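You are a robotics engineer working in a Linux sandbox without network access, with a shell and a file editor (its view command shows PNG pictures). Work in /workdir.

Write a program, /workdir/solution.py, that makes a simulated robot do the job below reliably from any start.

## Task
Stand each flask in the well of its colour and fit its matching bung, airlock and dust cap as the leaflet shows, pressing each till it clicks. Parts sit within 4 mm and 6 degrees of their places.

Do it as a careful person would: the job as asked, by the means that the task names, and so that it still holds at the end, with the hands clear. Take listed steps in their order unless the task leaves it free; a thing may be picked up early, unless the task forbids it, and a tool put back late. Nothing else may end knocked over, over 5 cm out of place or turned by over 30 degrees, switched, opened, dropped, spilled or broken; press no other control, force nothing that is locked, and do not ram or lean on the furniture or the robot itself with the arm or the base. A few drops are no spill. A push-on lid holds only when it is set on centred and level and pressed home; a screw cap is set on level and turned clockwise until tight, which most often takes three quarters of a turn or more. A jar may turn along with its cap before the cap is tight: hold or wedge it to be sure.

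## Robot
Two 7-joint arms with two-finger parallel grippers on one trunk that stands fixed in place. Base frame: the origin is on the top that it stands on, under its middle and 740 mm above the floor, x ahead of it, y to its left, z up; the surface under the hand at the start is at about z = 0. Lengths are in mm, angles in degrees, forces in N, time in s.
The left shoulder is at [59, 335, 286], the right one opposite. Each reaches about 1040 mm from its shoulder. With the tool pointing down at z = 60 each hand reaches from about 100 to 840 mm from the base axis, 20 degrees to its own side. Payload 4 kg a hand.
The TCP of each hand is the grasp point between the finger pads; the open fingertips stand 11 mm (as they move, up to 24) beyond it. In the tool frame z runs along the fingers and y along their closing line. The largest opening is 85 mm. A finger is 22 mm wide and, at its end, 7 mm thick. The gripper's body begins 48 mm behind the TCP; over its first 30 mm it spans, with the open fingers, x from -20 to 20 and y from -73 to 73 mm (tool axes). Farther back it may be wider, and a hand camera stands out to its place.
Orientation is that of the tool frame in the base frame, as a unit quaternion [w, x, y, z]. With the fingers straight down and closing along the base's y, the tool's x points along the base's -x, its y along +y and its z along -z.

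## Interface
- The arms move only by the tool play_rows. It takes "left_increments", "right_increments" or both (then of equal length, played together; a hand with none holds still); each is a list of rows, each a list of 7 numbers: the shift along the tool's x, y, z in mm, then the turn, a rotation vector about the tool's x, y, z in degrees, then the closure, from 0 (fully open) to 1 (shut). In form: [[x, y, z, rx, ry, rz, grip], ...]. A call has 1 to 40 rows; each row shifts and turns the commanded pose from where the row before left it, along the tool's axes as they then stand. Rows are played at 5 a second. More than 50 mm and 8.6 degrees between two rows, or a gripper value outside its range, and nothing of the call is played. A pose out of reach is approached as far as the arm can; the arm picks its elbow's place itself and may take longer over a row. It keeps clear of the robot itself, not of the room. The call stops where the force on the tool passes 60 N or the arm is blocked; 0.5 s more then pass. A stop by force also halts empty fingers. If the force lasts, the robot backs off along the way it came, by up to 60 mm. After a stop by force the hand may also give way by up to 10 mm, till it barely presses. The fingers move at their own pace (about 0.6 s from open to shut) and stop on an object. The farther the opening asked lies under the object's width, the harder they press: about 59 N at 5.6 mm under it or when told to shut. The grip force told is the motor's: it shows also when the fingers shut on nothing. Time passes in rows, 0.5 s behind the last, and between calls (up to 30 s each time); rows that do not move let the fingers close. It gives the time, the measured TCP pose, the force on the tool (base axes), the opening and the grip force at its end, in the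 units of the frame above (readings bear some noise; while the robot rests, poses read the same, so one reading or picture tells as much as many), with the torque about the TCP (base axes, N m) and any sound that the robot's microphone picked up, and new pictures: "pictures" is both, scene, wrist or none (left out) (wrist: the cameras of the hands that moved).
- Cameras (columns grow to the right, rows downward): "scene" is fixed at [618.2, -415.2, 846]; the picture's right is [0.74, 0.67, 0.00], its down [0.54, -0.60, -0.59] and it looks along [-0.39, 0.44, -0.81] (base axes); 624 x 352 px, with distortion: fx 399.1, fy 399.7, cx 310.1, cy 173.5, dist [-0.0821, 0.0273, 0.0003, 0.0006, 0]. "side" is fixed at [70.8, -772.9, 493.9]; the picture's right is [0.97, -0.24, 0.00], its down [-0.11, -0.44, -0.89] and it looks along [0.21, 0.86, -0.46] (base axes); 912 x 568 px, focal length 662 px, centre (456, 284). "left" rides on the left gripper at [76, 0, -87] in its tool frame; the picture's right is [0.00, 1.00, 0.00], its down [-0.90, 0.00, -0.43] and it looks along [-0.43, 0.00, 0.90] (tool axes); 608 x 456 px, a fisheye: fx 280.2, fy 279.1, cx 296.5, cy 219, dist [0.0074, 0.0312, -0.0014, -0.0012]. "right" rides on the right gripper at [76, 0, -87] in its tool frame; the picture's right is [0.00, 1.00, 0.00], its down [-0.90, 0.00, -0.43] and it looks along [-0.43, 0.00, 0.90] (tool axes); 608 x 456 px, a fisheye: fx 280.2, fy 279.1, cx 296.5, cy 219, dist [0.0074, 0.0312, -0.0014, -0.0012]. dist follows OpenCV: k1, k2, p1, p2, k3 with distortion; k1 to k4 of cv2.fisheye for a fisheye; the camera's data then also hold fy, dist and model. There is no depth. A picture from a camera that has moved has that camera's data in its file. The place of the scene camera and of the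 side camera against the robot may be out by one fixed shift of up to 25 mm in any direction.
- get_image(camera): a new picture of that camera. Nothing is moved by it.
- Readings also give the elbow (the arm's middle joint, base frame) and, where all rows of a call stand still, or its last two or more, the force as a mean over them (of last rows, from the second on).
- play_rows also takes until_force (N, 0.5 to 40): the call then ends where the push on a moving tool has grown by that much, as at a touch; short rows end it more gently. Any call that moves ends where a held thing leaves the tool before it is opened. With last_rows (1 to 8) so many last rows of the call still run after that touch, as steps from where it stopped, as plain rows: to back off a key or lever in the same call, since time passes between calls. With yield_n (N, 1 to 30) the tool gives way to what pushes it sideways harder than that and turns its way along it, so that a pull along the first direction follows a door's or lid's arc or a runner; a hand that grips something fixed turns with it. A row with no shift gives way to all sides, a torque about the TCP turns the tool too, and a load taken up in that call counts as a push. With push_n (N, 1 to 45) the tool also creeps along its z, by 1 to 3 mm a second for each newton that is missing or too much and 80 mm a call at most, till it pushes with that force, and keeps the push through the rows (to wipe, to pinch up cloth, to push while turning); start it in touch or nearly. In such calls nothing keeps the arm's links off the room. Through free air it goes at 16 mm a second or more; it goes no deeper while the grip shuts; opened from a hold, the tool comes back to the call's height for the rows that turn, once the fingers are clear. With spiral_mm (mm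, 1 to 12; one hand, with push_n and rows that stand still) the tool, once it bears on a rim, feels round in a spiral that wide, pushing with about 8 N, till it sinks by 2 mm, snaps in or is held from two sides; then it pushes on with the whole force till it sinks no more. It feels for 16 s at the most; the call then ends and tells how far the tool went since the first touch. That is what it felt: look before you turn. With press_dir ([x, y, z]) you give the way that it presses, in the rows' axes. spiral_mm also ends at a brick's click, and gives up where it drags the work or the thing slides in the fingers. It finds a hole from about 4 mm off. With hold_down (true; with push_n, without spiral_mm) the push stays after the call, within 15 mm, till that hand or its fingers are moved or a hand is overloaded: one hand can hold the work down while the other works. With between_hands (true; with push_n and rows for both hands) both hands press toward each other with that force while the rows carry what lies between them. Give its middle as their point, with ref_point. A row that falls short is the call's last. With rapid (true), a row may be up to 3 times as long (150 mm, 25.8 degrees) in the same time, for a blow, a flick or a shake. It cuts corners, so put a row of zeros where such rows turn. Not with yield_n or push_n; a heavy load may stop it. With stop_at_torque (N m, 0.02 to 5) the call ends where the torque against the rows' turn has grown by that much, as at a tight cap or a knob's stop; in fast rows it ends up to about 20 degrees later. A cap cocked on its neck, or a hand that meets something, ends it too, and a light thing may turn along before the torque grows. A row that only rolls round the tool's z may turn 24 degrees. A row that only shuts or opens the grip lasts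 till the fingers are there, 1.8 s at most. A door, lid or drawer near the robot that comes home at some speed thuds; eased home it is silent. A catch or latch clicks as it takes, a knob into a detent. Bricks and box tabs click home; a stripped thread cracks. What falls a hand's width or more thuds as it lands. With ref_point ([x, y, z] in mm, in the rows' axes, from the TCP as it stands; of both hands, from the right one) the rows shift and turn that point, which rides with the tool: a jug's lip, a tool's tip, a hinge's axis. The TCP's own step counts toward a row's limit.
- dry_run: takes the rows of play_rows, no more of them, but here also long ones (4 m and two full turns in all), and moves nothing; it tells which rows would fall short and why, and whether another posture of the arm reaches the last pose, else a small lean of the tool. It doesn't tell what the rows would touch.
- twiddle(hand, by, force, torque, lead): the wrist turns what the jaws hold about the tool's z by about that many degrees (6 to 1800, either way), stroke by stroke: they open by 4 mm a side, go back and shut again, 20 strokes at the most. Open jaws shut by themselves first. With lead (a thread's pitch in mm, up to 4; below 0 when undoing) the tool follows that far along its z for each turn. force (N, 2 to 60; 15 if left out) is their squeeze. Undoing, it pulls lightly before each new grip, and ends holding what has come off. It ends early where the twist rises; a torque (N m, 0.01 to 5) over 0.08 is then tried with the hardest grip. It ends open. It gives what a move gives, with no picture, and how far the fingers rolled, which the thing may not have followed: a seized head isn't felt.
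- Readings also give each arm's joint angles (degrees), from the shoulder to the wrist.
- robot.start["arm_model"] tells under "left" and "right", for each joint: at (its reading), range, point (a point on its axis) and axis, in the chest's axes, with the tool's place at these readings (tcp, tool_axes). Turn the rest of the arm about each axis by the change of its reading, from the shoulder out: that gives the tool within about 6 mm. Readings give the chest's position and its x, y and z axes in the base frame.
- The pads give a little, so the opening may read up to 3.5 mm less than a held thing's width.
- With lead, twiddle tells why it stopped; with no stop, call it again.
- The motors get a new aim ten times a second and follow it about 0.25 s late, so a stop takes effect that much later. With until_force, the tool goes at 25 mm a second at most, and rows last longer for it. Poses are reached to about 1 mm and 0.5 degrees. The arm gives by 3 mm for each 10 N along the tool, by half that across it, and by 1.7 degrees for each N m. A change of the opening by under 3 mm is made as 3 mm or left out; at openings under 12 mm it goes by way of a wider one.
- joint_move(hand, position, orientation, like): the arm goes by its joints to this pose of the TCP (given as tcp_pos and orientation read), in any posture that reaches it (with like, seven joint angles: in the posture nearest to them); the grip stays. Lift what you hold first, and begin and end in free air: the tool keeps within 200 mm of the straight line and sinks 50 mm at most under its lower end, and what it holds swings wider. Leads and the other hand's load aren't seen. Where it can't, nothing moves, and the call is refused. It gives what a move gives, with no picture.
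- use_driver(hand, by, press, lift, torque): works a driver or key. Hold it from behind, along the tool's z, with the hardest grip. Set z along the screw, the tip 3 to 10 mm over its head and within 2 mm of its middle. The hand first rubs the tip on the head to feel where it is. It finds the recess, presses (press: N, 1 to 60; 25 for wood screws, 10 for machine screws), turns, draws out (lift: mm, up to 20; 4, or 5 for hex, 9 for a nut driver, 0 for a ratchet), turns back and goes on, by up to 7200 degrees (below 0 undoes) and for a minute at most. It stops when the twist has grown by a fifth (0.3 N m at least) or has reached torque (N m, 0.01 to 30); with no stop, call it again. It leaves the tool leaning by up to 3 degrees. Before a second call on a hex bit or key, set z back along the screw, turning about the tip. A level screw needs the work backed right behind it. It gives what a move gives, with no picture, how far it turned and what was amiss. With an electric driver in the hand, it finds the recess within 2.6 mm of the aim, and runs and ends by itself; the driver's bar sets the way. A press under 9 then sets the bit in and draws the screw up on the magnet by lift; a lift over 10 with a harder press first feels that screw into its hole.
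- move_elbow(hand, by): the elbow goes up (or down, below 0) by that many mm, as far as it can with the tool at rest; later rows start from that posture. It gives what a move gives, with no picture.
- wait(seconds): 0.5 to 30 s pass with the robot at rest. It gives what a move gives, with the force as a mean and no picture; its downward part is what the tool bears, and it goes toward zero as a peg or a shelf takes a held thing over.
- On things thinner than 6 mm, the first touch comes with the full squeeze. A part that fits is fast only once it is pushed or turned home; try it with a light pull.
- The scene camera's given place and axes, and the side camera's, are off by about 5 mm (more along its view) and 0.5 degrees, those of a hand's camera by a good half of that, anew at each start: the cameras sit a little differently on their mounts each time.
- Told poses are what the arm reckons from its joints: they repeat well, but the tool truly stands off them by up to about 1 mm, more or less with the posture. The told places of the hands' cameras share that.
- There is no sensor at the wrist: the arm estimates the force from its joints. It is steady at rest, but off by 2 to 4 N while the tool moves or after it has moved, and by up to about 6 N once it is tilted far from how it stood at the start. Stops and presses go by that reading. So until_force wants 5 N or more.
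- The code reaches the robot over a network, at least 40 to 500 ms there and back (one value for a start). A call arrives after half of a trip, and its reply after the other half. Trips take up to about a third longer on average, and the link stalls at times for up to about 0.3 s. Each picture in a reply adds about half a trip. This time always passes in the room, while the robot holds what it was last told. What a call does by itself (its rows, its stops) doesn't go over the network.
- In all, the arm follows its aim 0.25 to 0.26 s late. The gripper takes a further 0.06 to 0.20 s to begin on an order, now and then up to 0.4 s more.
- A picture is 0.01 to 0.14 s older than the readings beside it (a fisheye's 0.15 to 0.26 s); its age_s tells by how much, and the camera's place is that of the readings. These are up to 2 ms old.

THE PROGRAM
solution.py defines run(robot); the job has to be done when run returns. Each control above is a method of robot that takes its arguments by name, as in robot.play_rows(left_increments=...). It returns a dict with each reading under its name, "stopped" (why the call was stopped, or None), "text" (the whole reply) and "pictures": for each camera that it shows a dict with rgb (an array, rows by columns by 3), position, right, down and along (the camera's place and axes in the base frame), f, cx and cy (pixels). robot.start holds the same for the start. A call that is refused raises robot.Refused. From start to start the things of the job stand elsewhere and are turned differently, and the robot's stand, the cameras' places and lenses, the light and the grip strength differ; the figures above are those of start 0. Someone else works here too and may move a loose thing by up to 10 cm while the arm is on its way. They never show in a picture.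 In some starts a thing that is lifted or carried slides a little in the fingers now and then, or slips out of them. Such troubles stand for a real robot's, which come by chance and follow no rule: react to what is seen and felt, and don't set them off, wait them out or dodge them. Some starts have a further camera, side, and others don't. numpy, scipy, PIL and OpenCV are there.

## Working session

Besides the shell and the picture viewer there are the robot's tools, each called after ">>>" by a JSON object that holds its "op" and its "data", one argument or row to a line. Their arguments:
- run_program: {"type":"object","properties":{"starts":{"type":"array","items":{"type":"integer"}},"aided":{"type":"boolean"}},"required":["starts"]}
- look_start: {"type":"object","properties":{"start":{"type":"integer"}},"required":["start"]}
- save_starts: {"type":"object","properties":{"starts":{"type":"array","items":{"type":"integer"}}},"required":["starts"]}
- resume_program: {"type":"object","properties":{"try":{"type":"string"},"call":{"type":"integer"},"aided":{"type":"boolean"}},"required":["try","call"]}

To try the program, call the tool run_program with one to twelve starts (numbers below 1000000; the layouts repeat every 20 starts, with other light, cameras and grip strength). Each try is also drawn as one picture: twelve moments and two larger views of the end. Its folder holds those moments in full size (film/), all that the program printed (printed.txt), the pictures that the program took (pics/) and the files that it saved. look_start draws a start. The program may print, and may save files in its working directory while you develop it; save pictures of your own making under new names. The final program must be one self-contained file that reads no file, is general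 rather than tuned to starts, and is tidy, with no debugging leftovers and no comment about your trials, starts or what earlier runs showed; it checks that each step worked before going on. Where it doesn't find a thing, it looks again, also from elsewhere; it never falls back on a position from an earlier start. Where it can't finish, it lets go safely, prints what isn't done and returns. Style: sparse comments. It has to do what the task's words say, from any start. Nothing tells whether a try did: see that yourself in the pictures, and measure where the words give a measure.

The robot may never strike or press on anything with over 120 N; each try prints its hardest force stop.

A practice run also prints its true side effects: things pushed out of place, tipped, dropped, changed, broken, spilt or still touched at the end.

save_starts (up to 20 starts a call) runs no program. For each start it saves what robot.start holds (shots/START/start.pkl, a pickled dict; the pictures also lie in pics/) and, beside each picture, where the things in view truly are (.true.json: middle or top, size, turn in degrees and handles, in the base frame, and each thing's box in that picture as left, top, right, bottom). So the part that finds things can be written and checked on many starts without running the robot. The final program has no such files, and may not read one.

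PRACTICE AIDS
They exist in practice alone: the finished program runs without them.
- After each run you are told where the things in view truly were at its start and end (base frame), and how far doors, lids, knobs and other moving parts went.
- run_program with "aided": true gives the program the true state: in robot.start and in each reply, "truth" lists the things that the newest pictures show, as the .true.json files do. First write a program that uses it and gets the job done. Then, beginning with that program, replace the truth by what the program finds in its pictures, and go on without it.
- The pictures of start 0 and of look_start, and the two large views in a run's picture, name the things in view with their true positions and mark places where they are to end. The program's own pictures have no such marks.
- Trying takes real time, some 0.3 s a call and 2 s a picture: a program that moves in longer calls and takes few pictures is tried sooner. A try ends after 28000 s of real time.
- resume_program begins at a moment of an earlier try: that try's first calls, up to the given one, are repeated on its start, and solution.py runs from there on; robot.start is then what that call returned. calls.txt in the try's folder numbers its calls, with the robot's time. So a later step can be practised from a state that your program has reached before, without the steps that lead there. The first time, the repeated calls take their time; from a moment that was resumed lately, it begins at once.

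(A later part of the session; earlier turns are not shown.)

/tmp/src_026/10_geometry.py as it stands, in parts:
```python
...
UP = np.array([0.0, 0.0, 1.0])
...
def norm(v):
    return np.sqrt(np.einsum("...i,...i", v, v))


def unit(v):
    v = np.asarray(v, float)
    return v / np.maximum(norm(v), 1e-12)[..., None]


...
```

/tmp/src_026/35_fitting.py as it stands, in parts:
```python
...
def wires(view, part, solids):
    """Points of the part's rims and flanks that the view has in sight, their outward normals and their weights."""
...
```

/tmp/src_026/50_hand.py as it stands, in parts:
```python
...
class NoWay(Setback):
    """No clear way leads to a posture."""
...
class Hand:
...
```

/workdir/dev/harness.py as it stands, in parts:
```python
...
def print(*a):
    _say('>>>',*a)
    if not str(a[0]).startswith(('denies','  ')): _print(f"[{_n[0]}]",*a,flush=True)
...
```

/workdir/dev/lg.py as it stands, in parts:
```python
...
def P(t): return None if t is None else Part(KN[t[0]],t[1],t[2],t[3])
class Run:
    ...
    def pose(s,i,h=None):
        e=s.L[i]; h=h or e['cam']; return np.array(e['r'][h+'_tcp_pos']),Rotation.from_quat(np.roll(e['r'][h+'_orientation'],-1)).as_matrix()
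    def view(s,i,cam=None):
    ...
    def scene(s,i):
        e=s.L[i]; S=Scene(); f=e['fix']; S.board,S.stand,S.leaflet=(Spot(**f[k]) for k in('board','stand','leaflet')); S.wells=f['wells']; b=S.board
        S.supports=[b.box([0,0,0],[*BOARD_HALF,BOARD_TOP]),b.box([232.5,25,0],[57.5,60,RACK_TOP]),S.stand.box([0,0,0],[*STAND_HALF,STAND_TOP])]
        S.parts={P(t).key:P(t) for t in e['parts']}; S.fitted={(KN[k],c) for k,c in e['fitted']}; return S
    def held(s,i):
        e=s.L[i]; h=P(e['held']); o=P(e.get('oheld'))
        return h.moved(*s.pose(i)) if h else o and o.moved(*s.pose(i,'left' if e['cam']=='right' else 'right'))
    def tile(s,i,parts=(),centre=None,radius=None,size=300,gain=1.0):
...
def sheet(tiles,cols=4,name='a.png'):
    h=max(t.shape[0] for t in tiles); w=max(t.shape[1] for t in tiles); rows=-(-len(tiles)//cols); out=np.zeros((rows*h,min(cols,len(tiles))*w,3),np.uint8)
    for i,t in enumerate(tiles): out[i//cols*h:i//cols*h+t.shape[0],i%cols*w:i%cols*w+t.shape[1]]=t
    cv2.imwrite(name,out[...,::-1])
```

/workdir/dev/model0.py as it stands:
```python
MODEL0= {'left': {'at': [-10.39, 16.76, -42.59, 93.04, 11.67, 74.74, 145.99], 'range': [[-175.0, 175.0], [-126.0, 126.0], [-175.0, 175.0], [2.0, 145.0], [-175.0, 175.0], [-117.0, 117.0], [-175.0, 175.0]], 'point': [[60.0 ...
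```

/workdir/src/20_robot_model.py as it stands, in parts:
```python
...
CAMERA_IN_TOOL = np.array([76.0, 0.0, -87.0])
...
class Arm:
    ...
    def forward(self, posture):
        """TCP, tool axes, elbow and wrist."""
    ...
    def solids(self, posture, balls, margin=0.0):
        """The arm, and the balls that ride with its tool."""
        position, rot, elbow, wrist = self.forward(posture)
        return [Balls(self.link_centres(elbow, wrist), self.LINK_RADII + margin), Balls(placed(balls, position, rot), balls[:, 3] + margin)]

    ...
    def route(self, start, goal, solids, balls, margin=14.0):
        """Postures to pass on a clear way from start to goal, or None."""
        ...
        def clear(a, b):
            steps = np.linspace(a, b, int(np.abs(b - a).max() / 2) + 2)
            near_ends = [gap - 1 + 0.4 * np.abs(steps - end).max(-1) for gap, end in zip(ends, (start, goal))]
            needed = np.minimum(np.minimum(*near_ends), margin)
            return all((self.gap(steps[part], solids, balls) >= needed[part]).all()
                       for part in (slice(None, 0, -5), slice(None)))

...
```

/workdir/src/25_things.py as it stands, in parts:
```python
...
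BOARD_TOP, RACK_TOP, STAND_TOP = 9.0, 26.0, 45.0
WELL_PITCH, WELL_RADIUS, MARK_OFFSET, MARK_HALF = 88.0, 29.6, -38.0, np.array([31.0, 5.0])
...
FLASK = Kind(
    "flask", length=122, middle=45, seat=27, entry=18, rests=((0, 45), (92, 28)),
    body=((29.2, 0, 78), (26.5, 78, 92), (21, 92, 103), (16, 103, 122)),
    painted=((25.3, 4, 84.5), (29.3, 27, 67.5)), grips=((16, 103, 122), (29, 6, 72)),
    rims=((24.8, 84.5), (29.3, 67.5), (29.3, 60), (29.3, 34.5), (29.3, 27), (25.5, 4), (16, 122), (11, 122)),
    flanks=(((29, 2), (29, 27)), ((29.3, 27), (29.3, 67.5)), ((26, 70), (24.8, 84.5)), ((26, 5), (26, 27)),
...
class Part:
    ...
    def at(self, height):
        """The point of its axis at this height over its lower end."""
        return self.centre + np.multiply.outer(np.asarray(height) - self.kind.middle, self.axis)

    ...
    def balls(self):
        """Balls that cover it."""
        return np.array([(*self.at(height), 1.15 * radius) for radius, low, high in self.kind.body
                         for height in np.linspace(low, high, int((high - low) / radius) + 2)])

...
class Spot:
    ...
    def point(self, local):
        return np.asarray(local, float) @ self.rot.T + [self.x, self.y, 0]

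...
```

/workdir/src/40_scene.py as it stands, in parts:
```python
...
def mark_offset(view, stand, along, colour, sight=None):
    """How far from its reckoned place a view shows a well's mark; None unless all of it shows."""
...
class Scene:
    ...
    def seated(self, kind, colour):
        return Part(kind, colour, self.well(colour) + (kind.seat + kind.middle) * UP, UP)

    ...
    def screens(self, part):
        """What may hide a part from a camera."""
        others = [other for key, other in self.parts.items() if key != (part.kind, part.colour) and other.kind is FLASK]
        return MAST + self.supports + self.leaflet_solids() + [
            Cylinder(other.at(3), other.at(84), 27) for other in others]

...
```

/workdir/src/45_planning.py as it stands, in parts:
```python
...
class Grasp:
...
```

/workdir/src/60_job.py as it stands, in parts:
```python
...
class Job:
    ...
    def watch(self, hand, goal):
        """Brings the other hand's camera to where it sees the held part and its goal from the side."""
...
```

View /workdir/runs/027_start83/film.png

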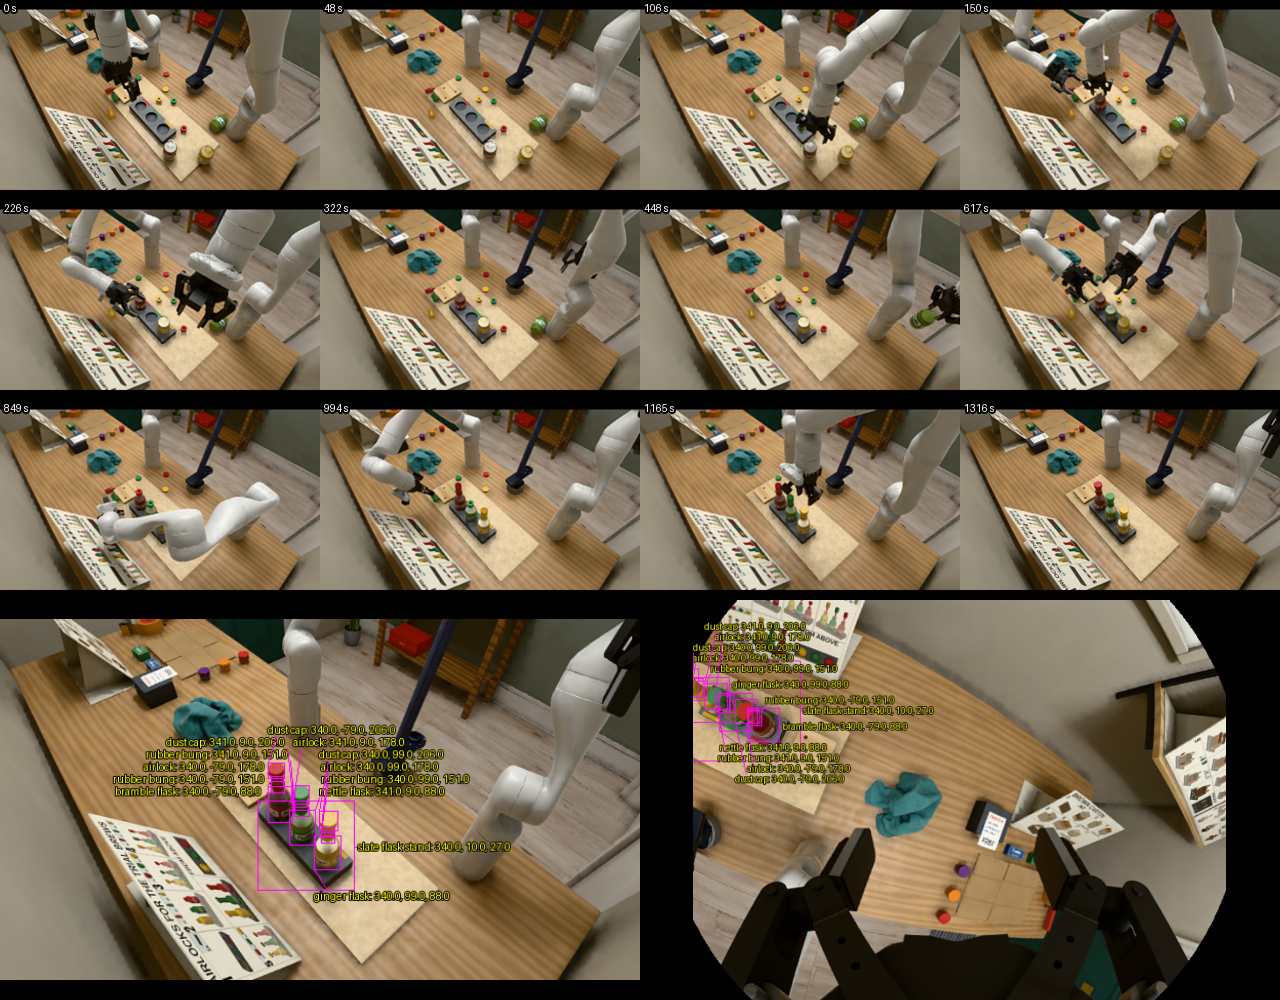

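```bash
cd /workdir && for p in "86 100 290" "91 205 250" "91 318 350"; do set -- $p; echo "== $1"; grep -v "seed\|>>>     " runs/027_start$1/dbg.txt | awk -F'[][ ]' -v a=$2 -v b=$3 '$2>=a && $2<=b' | cut -c1-170 | awk '!/held #(5[68]|6[0-9])/' ; done | head -150
```

```text
== 86
[101 245s]    refused joint_move was refused: it found no way there; nothing moved [64. 42. -8. 88. 88. 14. 81.] [370. 355. 197.]
[110 262s] >>>   grasp scores [0.47, 0.43]
[110 262s]   held #33 w56.0 f21.6 [340.7  99.3 162. ] t1 err [0.7 1.3 1. ] t0 change [1.5 1.  0.1] 0.7 deg 
[110 262s] >>>   aim [ 0.9 -0.6  0. ]
[114 268s] >>>   grasp scores [0.46, 0.42]
[114 268s]   held #35 w56.0 f21.9 [342.1  96.8 115.2] t1 err [0.1 0.8 0.2] t0 change [ 0.4 -0.1  0.1] 0.6 deg 
[114 268s] >>>   aim [ 1.2 -0.9  0. ]
[119 275s]     lower True to [ 0.   0.4 15.8] F [-1.3  0.   0.4]
[122 276s] >>>   grasp scores [0.47, 0.43]
[122 276s]   held #37 w56.0 f21.8 [342.5  96.2 115.5] t0 err [0.5 1.2 0.5] t1 change [ 0.1  0.1 -0.1] 0.3 deg 
[122 276s] >>>   aim [ 1.2 -1.3  0. ]
[127 284s]     lower True to [-0.5  0.2 15.4] F [-1.6  0.4 -2.2]
[130 286s] >>>   grasp scores [0.46, 0.42]
[130 286s]   held #39 w56.0 f22.0 [342.7  96.  115.7] t0 err [0.7 1.  0.7] t1 change [-0.2  0.1 -0.2] 0.2 deg 
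[130 286s] >>>   aim [ 1.4 -1.1  0. ]
[135 293s]     lower True to [ 3.2  0.1 16.9] F [-2.   0.1 -3.3]
[138 294s] >>>   grasp scores [0.45, 0.41]
[138 294s]   held #41 w56.0 f21.6 [345.1  96.6 117.2] t6 err [1.1 0.6 1.2] t5 change [-1.2  0.   0.1] 5.7 deg 
[138 294s] >>>   aim [ 1.1 -1.1  0. ]
[145 306s]     lower True to [-1.8  0.7  1.9] F [ 2.6  2.4 -0.2]
[146 307s]     lower True to [-1.7  0.8  1.9] F [ 0.8  1.2 -0.3]
[150 310s] >>> denies yellow flask 0.69
[150 310s] >>> denies [0.53 0.36]
[157 328s] inspect red bung #46 [159.7  59.1  14.3] t63 err [1.7 0.1 0.3] t63
[157 328s]   pick right w31 slant 45 tilt 18 open 47 cost 14.0
[160 338s] >>> denies red bung 0.89
[160 338s]   refined [159.7  59.2  14.5] t63 err [1.7 0.2 0.5] t63 [-0.   0.1  0.2]
[168 358s] >>>   grasp scores [0.47, 0.47]
[168 358s]   held #48 w27.3 f15.0 [340.1 -78.1 224.7] t0 err [ 0.1 -0.1 -0.3] t1 change [ 0.1 -0.1  0.9] 0.4 deg flask at [-1.5  0.4]
[168 358s] >>> denies red flask 0.57
[168 358s] >>> denies [0.46 0.39]
[168 358s] >>>   aim [0.1 3.1 0.1]
[172 364s] >>>   grasp scores [0.48, 0.48]
[172 364s]   held #50 w29.7 f23.6 [339.5 -73.8 173.6] t7 err [-0.5  0.2 -0.4] t1 change [1.  0.7 0. ] 7.2 deg flask at [-1.5  0.4]
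[172 364s] >>>   aim [-0.7  3.2  0.3]
[177 372s]     lower True to [ 1.2 -0.5 10.9] F [-2.6 -0.6  1.7]
[180 373s] >>>   grasp scores [0.44, 0.46]
[180 373s]   held #52 w30.1 f25.1 [339.1 -75.2 179.7] t11 err [-1.9  0.8  6.7] t8 change [ 5.6 -0.2 -4.9] 10.6 deg flask at [-1.5  0.4]
[180 373s] >>>   aim [-0.3  2.9  0. ]
[183 378s]     lower True to [-0.3  0.2 18.1] F [-1.6  0.   2.6]
[186 379s] >>>   grasp scores [0.45, 0.44]
[186 379s]   held #54 w30.1 f25.3 [340.2 -75.4 168.6] t0 err [-2.8  1.6  2.6] t19 change [-1.9  0.1  3.5] 0.0 deg flask at [-1.5  0.4]
[186 379s] >>>   aim [-0.2  1.4 -1.2]
[189 384s]     lower True to [ 2.9  0.1 15.8] F [-0.6  0.   2.8]
[192 385s] >>>   grasp scores [0.5, 0.47]
[192 385s] >>>   aim [-0.6  1.  -1.4]
[195 391s]     lower True to [-2.8  0.1 10.8] F [-0.9  1.9  1. ]
[198 392s] >>>   grasp scores [0.44, 0.42]
[198 392s] >>>   aim [-0.5  1.4 -1.1]
[203 400s]     lower True to [ 2.5  2.6 12.5] F [-1.6 -0.9  1.3]
[206 401s] >>>   grasp scores [0.46, 0.44]
[206 401s] >>>   aim [-0.4  2.2 -0.8]
[211 409s]     lower True to [-1.3 -1.6 10.8] F [-1.5  1.2  1.7]
[214 410s] >>>   grasp scores [0.44, 0.43]
[214 410s] >>>   aim [-0.2  1.3 -1.2]
[219 418s]     lower True to [-1.1  1.7 10.9] F [-1.8 -0.7  2.1]
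[222 419s] >>>   grasp scores [0.44, 0.42]
[222 419s] >>>   aim [-0.7  1.7 -1.3]
[225 424s]     lower True to [ 1.4 -2.1 11.9] F [-1.6 -0.5  1.9]
[228 426s] >>>   grasp scores [0.48, 0.46]
[228 426s] >>>   aim [-0.3  1.8 -1.1]
[231 431s]     lower True to [ 5.4  0.  13.1] F [-1.8  0.3  1.2]
[234 432s] >>>   grasp scores [0.5, 0.49]
[234 432s] >>>   aim [-0.3  2.  -1. ]
[239 440s]     lower True to [-4.5  1.3  5.2] F [ 0.1 -0.1  1.2]
[256 461s]     press False peak 51 at [-4.2  0.8  0.5] w 30.1 42.6
[260 464s] >>> denies red bung 0.86
[268 483s] inspect red bung #74 [341.2 -78.2 152.2] t0 err [ 0.2 -0.2  0.2] t0
[282 504s]     press True peak 28 at [-3.9  1.8 10.3] w 0.0 34.2
[289 517s] inspect green bung #76 [241.3 184.1  22.6] t0 err [ 1.3 -0.9 -0.4] t0
[289 517s]   pick right w31 slant 0 tilt 0 open 47 cost 9.3
== 91
[205 375s]   held #59 w30.5 f29.2 [339.5  23.2 171.2] t0 err [ 0.5  0.2 -0.8] t0 change [0. 0. 0.] 0.0 deg flask at [-1.3  1. ]
[205 375s] >>>   aim [-0.9  0.5 -0.1]
[210 382s]     lower True to [-0.3  0.5  1.2] F [-0.1  1.5  1.2]
[226 399s]     press False peak 51 at [ 1.2  2.  -3.3] w 30.5 42.3
[230 403s] >>> denies red bung 0.86
[239 420s] inspect red bung #65 [340.9  23.7 150.7] t0 err [ 0.9 -0.3 -1.3] t0
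== 91
[322 587s]     lower True to [-0.2  0.2  0.8] F [ 0.5 -0.5  0.7]
[331 597s]     press False peak 33 at [ 0.8 -0.1 -4.2] w 30.5 42.2
[335 600s] >>> denies yellow bung 0.85
[335 600s]    route 3 3.1s [  87.   61.  -28.   86.   86.  103. -147.] [ -20.  -25.    0.   70.    0.  100. -100.]
[347 630s] inspect yellow bung #85 [342.2 197.5 150.7] t1 err [ 0.2 -0.5 -1.3] t0
```

```bash
cd /workdir/dev && cat > t.py <<'E'
from lg import *
R=Run('027_start86')
T=[]
for i in (48,49,50,51,52,53,54,55):
    h=R.held(i); T.append(R.tile(i,[h],h.centre,45,320,1.3))
sheet(T)
E
python3 t.py
```

```text
(no output)
```

View /workdir/a.png

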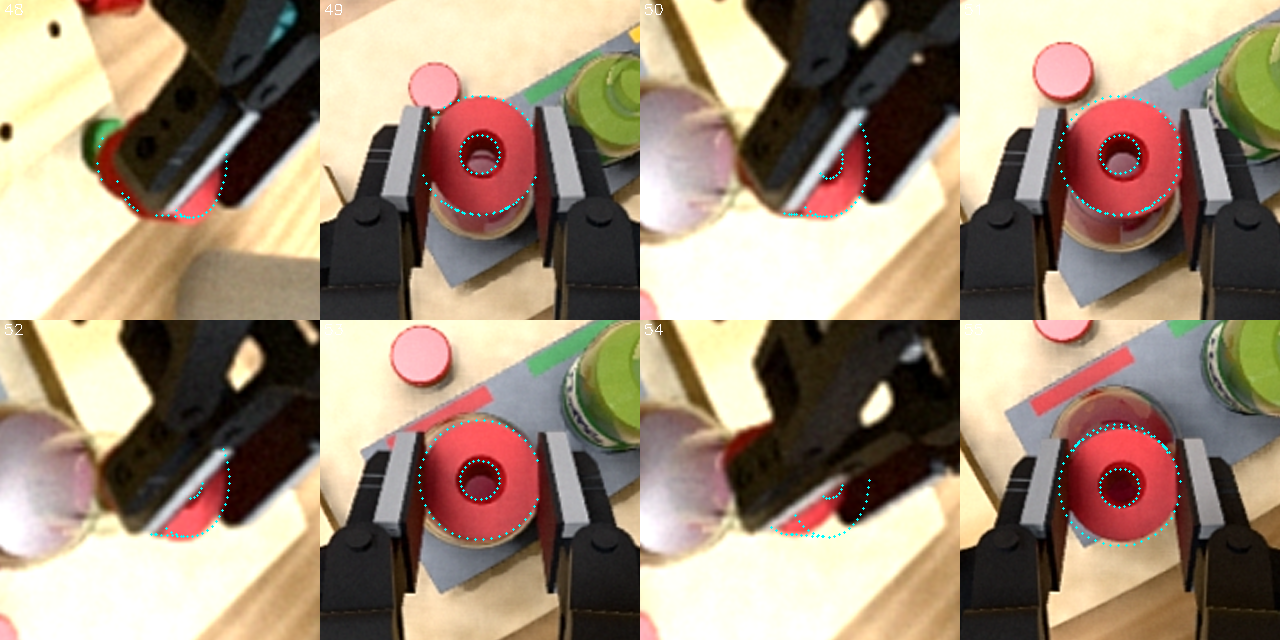

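```bash
cd /workdir && grep "press" runs/027_start91/dbg.txt | cut -c1-120; cd dev && cat > t.py <<'E'
from lg import *
for s in (80,83,85,86,88,89,91,93,94,97):
    R=Run(f'027_start{s}'); seen={}
    for i,e in enumerate(R.L):
        h=R.held(i)
        if h is None or h.kind is not FLASK: continue
        seen[h.colour]=seen.get(h.colour,0)+1
        if seen[h.colour] not in(3,4): continue
        S=R.scene(i); v=R.view(i)
        T=[a for x in R.L for a in x['truth'] or [] if a['name'].endswith('stand')][0]
        out=[]
        for c,a in S.wells.items():
            o=mark_offset(v,S.stand,a,c)
            if o is not None: out.append(f"{o[:2].round(1)} ray{unit(S.stand.point([a,MARK_OFFSET,STAND_TOP])-v.origin).round(1)}")
        print(s,i,h.colour[0],'own  ' if e['held'] else 'watch','true',np.round(np.array(T['centre'][:2])-[S.stand.x,S.stand.y],1),*out)
E
python3 t.py
```

```text
[180 336s]     press True peak 32 at [0.9 1.6 0.5] w 30.8 42.8
[226 399s]     press False peak 51 at [ 1.2  2.  -3.3] w 30.5 42.3
[256 442s]     press True peak 42 at [ 2.4 -1.6 11.5] w 0.0 34.4
[331 597s]     press False peak 33 at [ 0.8 -0.1 -4.2] w 30.5 42.2
[361 650s]     press True peak 41 at [-2.9  5.1 11.2] w 0.0 33.9
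[399 718s]     press True peak 30 at [-0.  -1.1 -0. ] w 30.0 43.0
[439 794s]     press True peak 30 at [-0.1  0.1  0.2] w 30.0 43.6
[478 858s]     press True peak 30 at [ 0.1  0.3 -2.6] w 30.0 37.8
[518 933s]     press True peak 24 at [-0.2 -0.8  1. ] w 37.3 42.6
[567 1013s]     press True peak 28 at [1.1 2.9 0.7] w 37.3 43.0
[608 1076s]     press True peak 25 at [0.2 0.9 1.8] w 37.3 42.9
80 17 r own   true [ 0.4 -0.7] [-0.8 -0.3] ray[ 0.2 -0.1 -1. ]
80 18 r watch true [ 0.4 -0.7] [ 0.7 -1. ] ray[-0.5  0.6 -0.6]
80 26 g watch true [ 0.4 -0.7] [-1.8 -2. ] ray[-0.4 -0.6 -0.6]
80 27 g own   true [ 0.4 -0.7] [-0.1 -0.7] ray[-0.1 -0.4 -0.9]
80 35 y own   true [ 0.4 -0.7]
80 36 y watch true [ 0.4 -0.7] [0.6 2.6] ray[-0.   0.9 -0.4]
83 17 r own   true [-0.  -0.8] [ 0.5 -0.6] ray[ 0.1  0.7 -0.7] [ 0.6 -0.5] ray[ 0.1  0.5 -0.8] [ 0.7 -0.5] ray[ 0.1  0.2 -1. ]
83 18 r watch true [-0.  -0.8] [-0.1  1.2] ray[-0.3  0.8 -0.5]
83 26 y own   true [-0.  -0.8] [ 0.2 -0.5] ray[-0.4 -0.3 -0.9]
83 27 y watch true [-0.  -0.8] [-0.6  0.9] ray[-0.7  0.5 -0.5]
83 66 g own   true [-0.  -0.8] [ 0.8 -0.9] ray[ 0.  0. -1.]
83 67 g watch true [-0.  -0.8]
85 18 r own   true [0.6 0.4] [1.1 0.2] ray[ 0.3  0.9 -0.4] [1.2 0.8] ray[ 0.4  0.7 -0.6]
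85 19 r watch true [0.6 0.4]
85 27 g watch true [0.6 0.4] [-0.7 -1.6] ray[-0.7 -0.5 -0.5]
85 28 g own   true [0.6 0.4] [0.1 0.5] ray[ 0.1  0.4 -0.9]
85 36 y own   true [0.6 0.4]
85 37 y watch true [0.6 0.4]
86 17 r own   true [-0.8  0.4] [-1.3  1.7] ray[-0.4  0.6 -0.7] [-0.7  1.2] ray[-0.4  0.3 -0.8]
86 18 r watch true [-0.8  0.4]
86 26 g own   true [-0.8  0.4] [-0.7  1.2] ray[ 0.2  0.3 -0.9] [-0.9  2.2] ray[ 0.2 -0.  -1. ] [-0.1  0.3] ray[ 0.2 -0.4 -0.9]
86 27 g watch true [-0.8  0.4]
86 35 y watch true [-0.8  0.4]
86 36 y own   true [-0.8  0.4] [ 1.4 -0. ] ray[ 0.7 -0.3 -0.7] [ 1.2 -0.9] ray[ 0.5 -0.7 -0.5] [ 0.9 -1.2] ray[ 0.3 -0.9 -0.3]
88 17 r own   true [-0.2  0.5] [-0.6 -0.8] ray[-0.4  0.6 -0.7] [-0.3 -0.4] ray[-0.4  0.3 -0.8]
88 18 r watch true [-0.2  0.5]
88 33 g own   true [-0.2  0.5] [-0.  -0.9] ray[-0.9  0.2 -0.4]
88 34 g watch true [-0.2  0.5]
88 43 y own   true [-0.2  0.5]
88 44 y watch true [-0.2  0.5]
89 17 y own   true [-0.8  0.6]
89 18 y watch true [-0.8  0.6] [-1.  -0.1] ray[-0.6 -0.1 -0.8]
89 26 r own   true [-0.8  0.6] [ 0.2 -0.2] ray[-0.4  0.4 -0.8]
89 27 r watch true [-0.8  0.6]
89 35 g watch true [-0.8  0.6]
89 36 g own   true [-0.8  0.6]
91 17 r own   true [-0.5 -0. ] [ 0.1 -0.3] ray[-0.3  0.7 -0.7]
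91 18 r watch true [-0.5 -0. ] [-1.2 -0.9] ray[-0.3  0.9 -0.4]
91 26 y own   true [-0.5 -0. ]
91 27 y watch true [-0.5 -0. ]
91 35 g watch true [-0.5 -0. ]
91 36 g own   true [-0.5 -0. ] [2.9 3. ] ray[ 0.7  0.7 -0.3] [2.6 0.2] ray[ 0.9 -0.  -0.4] [ 2.2 -2.1] ray[ 0.7 -0.7 -0.3]
93 17 g watch true [-0.4  0. ] [ 1.8 -0.4] ray[-0.7  0.  -0.7] [ 0.8 -0.6] ray[-0.6 -0.4 -0.7]
93 18 g own   true [-0.4  0. ] [-0.5 -0.4] ray[-0.2 -0.5 -0.9]
93 26 r own   true [-0.4  0. ]
93 27 r watch true [-0.4  0. ]
93 35 y own   true [-0.4  0. ]
93 36 y watch true [-0.4  0. ]
94 23 y own   true [-0.2  0. ]
94 24 y watch true [-0.2  0. ] [-0.   0.5] ray[-0.7  0.2 -0.7] [-0.3 -0.2] ray[-0.7 -0.2 -0.7]
94 32 r watch true [-0.2  0. ] [-0.7  0.3] ray[-0.7 -0.5 -0.5]
94 33 r own   true [-0.2  0. ] [-0.4 -0.4] ray[-0.2  0.7 -0.7]
94 46 g watch true [-0.2  0. ] [-0.1  1.3] ray[-0.7 -0.5 -0.6]
94 47 g own   true [-0.2  0. ] [-0.4  0.2] ray[ 0.1  0.2 -1. ] [-0.7  0.2] ray[ 0.1 -0.1 -1. ] [-0.5 -0.7] ray[ 0.1 -0.4 -0.9]
97 17 r own   true [-0.4 -0.4] [-0.3 -0.4] ray[ 0.1  0.5 -0.8] [-0.1 -0. ] ray[ 0.1  0.2 -1. ]
97 18 r watch true [-0.4 -0.4] [-0.8 -0.9] ray[-0.3  0.8 -0.5]
97 26 g watch true [-0.4 -0.4] [-0.1 -2.2] ray[-0.4 -0.7 -0.6] [-0.   0.6] ray[-0.3 -0.9 -0.4]
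97 27 g own   true [-0.4 -0.4] [-0.1  0.2] ray[-0.4  0.1 -0.9]
97 35 y watch true [-0.4 -0.4]
97 36 y own   true [-0.4 -0.4]
```

```bash
cd /workdir && cat > dev/aimstat.py <<'E'
import glob,re,numpy as np,sys
num=lambda s:np.array(s.split(),float)
D={}
for f in sorted(sum((glob.glob(f'runs/{r}_*/dbg.txt') for r in sys.argv[1:]),[])):
    kind=None; n=0
    for l in open(f):
        m=re.search(r'inspect \w+ ([a-z ]+) #',l)
        if m: kind=m[1]; n=0
        m=re.search(r'err \[(.*?)\].*flask at \[(.*?)\]',l)
        if m: t=num(m[2]); he=num(m[1])[:2]
        m=re.search(r'aim \[(.*?)\]',l)
        if m and kind!='flask':
            n+=1
            if n==2: D.setdefault(kind,[]).append([*num(m[1])[:2],*t,*he])
for k,v in D.items():
    v=np.array(v); a,t,h=v[:,:2],v[:,2:4],v[:,4:]
    print(k,len(v),'aim sd',a.std(0).round(2),'true sd',t.std(0).round(2))
    for g in (0,0.3,0.5,0.7,1):
        e=np.hypot(*(g*a-h-t).T); print('   gain',g,'rms %.2f p90 %.2f p97 %.2f max %.2f'%(np.sqrt((e**2).mean()),*np.percentile(e,(90,97)),e.max()))
E
python3 dev/aimstat.py 020 021 022 026 027
```

```text
bung 118 aim sd [0.91 0.83] true sd [0.84 0.81]
   gain 0 rms 1.51 p90 2.24 p97 3.13 max 4.02
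   gain 0.3 rms 1.26 p90 1.90 p97 2.66 max 3.54
   gain 0.5 rms 1.13 p90 1.78 p97 2.42 max 3.26
   gain 0.7 rms 1.04 p90 1.74 p97 2.19 max 3.03
   gain 1 rms 1.01 p90 1.53 p97 2.16 max 2.91
airlock 114 aim sd [0.98 0.92] true sd [0.87 0.9 ]
   gain 0 rms 1.69 p90 2.31 p97 2.85 max 4.49
   gain 0.3 rms 1.42 p90 1.96 p97 2.44 max 4.19
   gain 0.5 rms 1.28 p90 1.75 p97 2.25 max 4.00
   gain 0.7 rms 1.19 p90 1.70 p97 1.94 max 3.81
   gain 1 rms 1.18 p90 1.64 p97 2.30 max 3.54
dust cap 114 aim sd [0.91 1.03] true sd [0.77 0.96]
   gain 0 rms 1.74 p90 2.59 p97 3.16 max 4.68
   gain 0.3 rms 1.57 p90 2.40 p97 2.95 max 4.74
   gain 0.5 rms 1.51 p90 2.24 p97 2.88 max 4.81
   gain 0.7 rms 1.50 p90 2.32 p97 3.14 max 4.88
   gain 1 rms 1.60 p90 2.55 p97 3.63 max 5.02
```

```bash
cd /workdir/dev && cat > t.py <<'E'
from lg import *
out={}
for s in (80,83,85,86,88,89,91,93,94,97):
    R=Run(f'027_start{s}'); seen={}
    for i,e in enumerate(R.L):
        h=R.held(i)
        if h is None or e['held'] or h.kind is FLASK or h.axis[2]<0.9: continue
        seen[h.key]=seen.get(h.key,0)+1
        if seen[h.key]!=2: continue
        S=R.scene(i); v=R.view(i); w=wires(v,h,S.screens(h))[2].sum()
        o='left' if e['cam']=='right' else 'right'; ray=unit(h.centre-v.origin)
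        out.setdefault(h.kind.name,[]).append((w,s,i,(ray@R.pose(i,o)[1]).round(2),ray[2].round(2),R.tile(i,[],h.centre,50,160,1.2)))
T=[]
for k,v in out.items():
    v.sort(key=lambda x:x[0]); print(k,[round(x[0]) for x in v])
    for x in v[:8]: print('   ',x[1:5])
    T+=[x[5] for x in v[:8]+v[8::3][:8]]+[v[0][5]*0]*(16-len(v[:8]+v[8::3][:8]))
sheet(T,8)
E
python3 t.py
```

```text
bung [4, 5, 5, 10, 11, 13, 17, 45, 46, 53, 69, 86, 86, 97, 105, 107, 109, 111, 111, 112, 114, 118, 118, 121, 121, 128, 128, 131, 135, 137]
    (89, 44, array([-0.24,  0.34,  0.91]), np.float64(-0.81))
    (88, 52, array([-0.37,  0.49,  0.79]), np.float64(-0.79))
    (83, 90, array([-0.35,  0.64,  0.68]), np.float64(-0.69))
    (85, 64, array([-0.51, -0.53,  0.68]), np.float64(-0.68))
    (93, 45, array([-0.55, -0.44,  0.71]), np.float64(-0.72))
    (93, 63, array([-0.47, -0.41,  0.78]), np.float64(-0.77))
    (91, 59, array([-0.47,  0.21,  0.86]), np.float64(-0.86))
    (94, 76, array([-0.18, -0.66,  0.73]), np.float64(-0.73))
airlock [119, 122, 123, 124, 124, 128, 128, 130, 132, 135, 141, 142, 149, 170, 181, 181, 182, 182, 182, 185, 186, 188, 189, 190, 190, 192, 193, 193, 193, 195]
    (93, 71, array([0.16, 0.83, 0.53]), np.float64(-0.27))
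    (83, 109, array([ 0.51, -0.7 ,  0.49]), np.float64(-0.71))
    (86, 117, array([-0.15,  0.84,  0.52]), np.float64(-0.26))
    (85, 86, array([0.5 , 0.7 , 0.51]), np.float64(-0.72))
    (88, 103, array([-0.3 , -0.83,  0.47]), np.float64(-0.26))
    (91, 102, array([-0.05,  0.78,  0.62]), np.float64(-0.28))
    (85, 74, array([0.59, 0.78, 0.23]), np.float64(-0.51))
    (97, 98, array([-0.6 ,  0.69,  0.41]), np.float64(-0.71))
dust cap [96, 99, 102, 104, 105, 113, 115, 118, 119, 121, 122, 123, 127, 134, 134, 134, 136, 140, 142, 144, 149, 150, 151, 161, 161, 173, 187, 188, 189, 212]
    (86, 142, array([-0.  ,  0.81,  0.58]), np.float64(-0.58))
    (93, 109, array([0.47, 0.82, 0.32]), np.float64(-0.33))
    (85, 119, array([-0.47, -0.82,  0.32]), np.float64(-0.33))
    (94, 118, array([0.46, 0.82, 0.35]), np.float64(-0.34))
    (93, 118, array([-0.47, -0.82,  0.33]), np.float64(-0.33))
    (80, 105, array([0.43, 0.77, 0.46]), np.float64(-0.33))
    (91, 138, array([0.35, 0.63, 0.69]), np.float64(-0.76))
    (83, 142, array([-0.42, -0.72,  0.56]), np.float64(-0.56))
```

View /workdir/a.png

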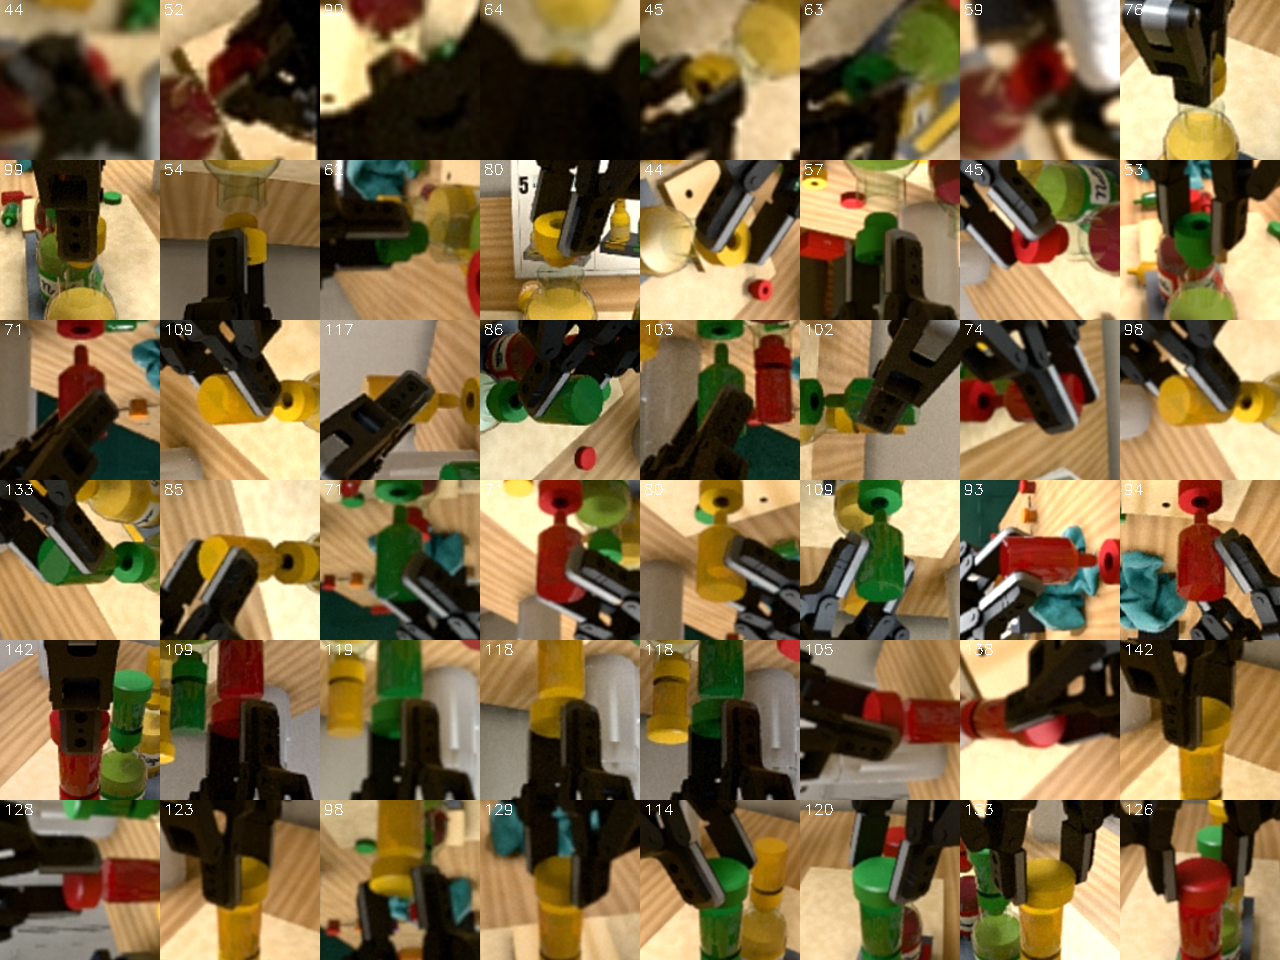

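```bash
cd /workdir && cp -r src /tmp/src_027 && cat >> dev/lg.py <<'E'
class _Robot:
    class Refused(Exception): pass
def job_at(R,i,j=None):
    e=R.L[i]; r=_Robot(); r.start=dict(e['r'],arm_model=MODEL0); r.start['chest position']=[0.1,0.1,285.9]
    J=Job(r); J.scene=R.scene(i)
    for h in J.hands:
        p=P(e['held'] if h.name==e['cam'] else e.get('oheld'))
        if p: h.grasp=Grasp(p,h.opening,0)
    return J
E
cat > dev/evalw.py <<'E'
from lg import *
import time
class Done(Exception): pass
res={}
def travel(self,posture,solids):
    if self.arm.route(self.posture,posture,solids+self.other.solids(),self.balls()) is None: raise NoWay('x')
    res['q']=posture
Hand.travel=travel; Hand.grip=lambda *a:None
out={}
for s in (80,83,85,86,88,89,91,93,94,97):
    R=Run(f'027_start{s}'); seen=set()
    for i,e in enumerate(R.L):
        h=R.held(i)
        if h is None or h.axis[2]<0.9 or h.key in seen or (sys.argv[1:] and h.kind.name not in sys.argv[1:]): continue
        J=job_at(R,i); goal=J.scene.seated(*h.key)
        if norm((goal.centre-h.centre)[:2])>10: continue
        seen.add(h.key); hand=[x for x in J.hands if x.grasp][0]; w=hand.other
        J.link.reply[w.name+'_joint angles']=w.arm.parked; res.clear(); t0=time.time(); J.watch(hand,goal); dt=time.time()-t0
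        if not res: out.setdefault(h.kind.name,[]).append((99,99,dt,0,0,s,i)); continue
        p,rot=w.arm.forward(res['q'])[:2]; k=[k for k in (i,i+1) if R.L[k]['cam']==w.name][0]; v=R.view(k); p0,r0=R.pose(k)
        lift=h.centre-goal.centre-(h.kind.entry+10)*UP
        v.told=p+rot@CAMERA_IN_TOOL+lift; v.told_axes=rot@r0.T@v.told_axes
        pts,n,wt=wires(v,h,[]); A=np.column_stack([n@hand.rot[:,0],n@hand.rot[:,2],np.radians(np.cross(pts-h.centre,n))@hand.rot[:,1]])
        low=wt[(pts-h.at(0))@h.axis<h.kind.entry-0.5].sum()
        C=np.linalg.inv(A.T*wt@A+np.diag([4,0.1,0.01])); ray=unit(h.centre-v.origin)
        out.setdefault(h.kind.name,[]).append((np.sqrt(C[2,2]),low,dt,abs(ray@hand.rot[:,1]),-ray[2],s,i))
for k,v in out.items():
    v=np.array(v); print(k,len(v),'none',(v[:,0]==99).sum()); v=v[v[:,0]<99]
    for n,c in zip(('tilt sd','low wires','time','ray y','ray z'),v.T): print('   ',n,np.percentile(c,(0,10,50,90,100)).round(2))
E
cd dev && export OMP_NUM_THREADS=1 && time python3 evalw.py
```

```text
flask 30 none 0
    tilt sd [0.09 0.1  0.12 0.12 0.13]
    low wires [ 33.07  83.81 110.03 111.72 113.73]
    time [0.06 0.06 0.1  0.29 0.81]
    ray y [0.49 0.62 0.7  0.8  0.91]
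    ray z [0.23 0.24 0.25 0.5  0.7 ]
bung 30 none 8
    tilt sd [0.7  0.75 0.83 1.06 1.47]
    low wires [ 0.   12.24 20.46 27.39 28.75]
    time [0.09 0.16 0.37 0.82 0.85]
    ray y [0.57 0.64 0.71 0.78 0.84]
    ray z [0.3  0.31 0.53 0.56 0.73]
airlock 30 none 0
    tilt sd [0.33 0.34 0.38 0.48 0.66]
    low wires [ 0.    0.   21.52 28.54 29.04]
    time [0.06 0.06 0.07 0.31 0.95]
    ray y [0.63 0.69 0.71 0.76 0.84]
    ray z [0.25 0.27 0.51 0.71 0.71]
dust cap 30 none 0
    tilt sd [ 0.49  0.51  0.67  1.07 10.  ]
    low wires [ 0.   23.02 34.41 39.3  46.6 ]
    time [0.07 0.11 0.35 0.57 0.95]
    ray y [0.52 0.54 0.66 0.81 0.82]
    ray z [0.33 0.33 0.35 0.74 0.75]
real	0m39.126s
user	0m38.717s
sys	0m0.356s
```

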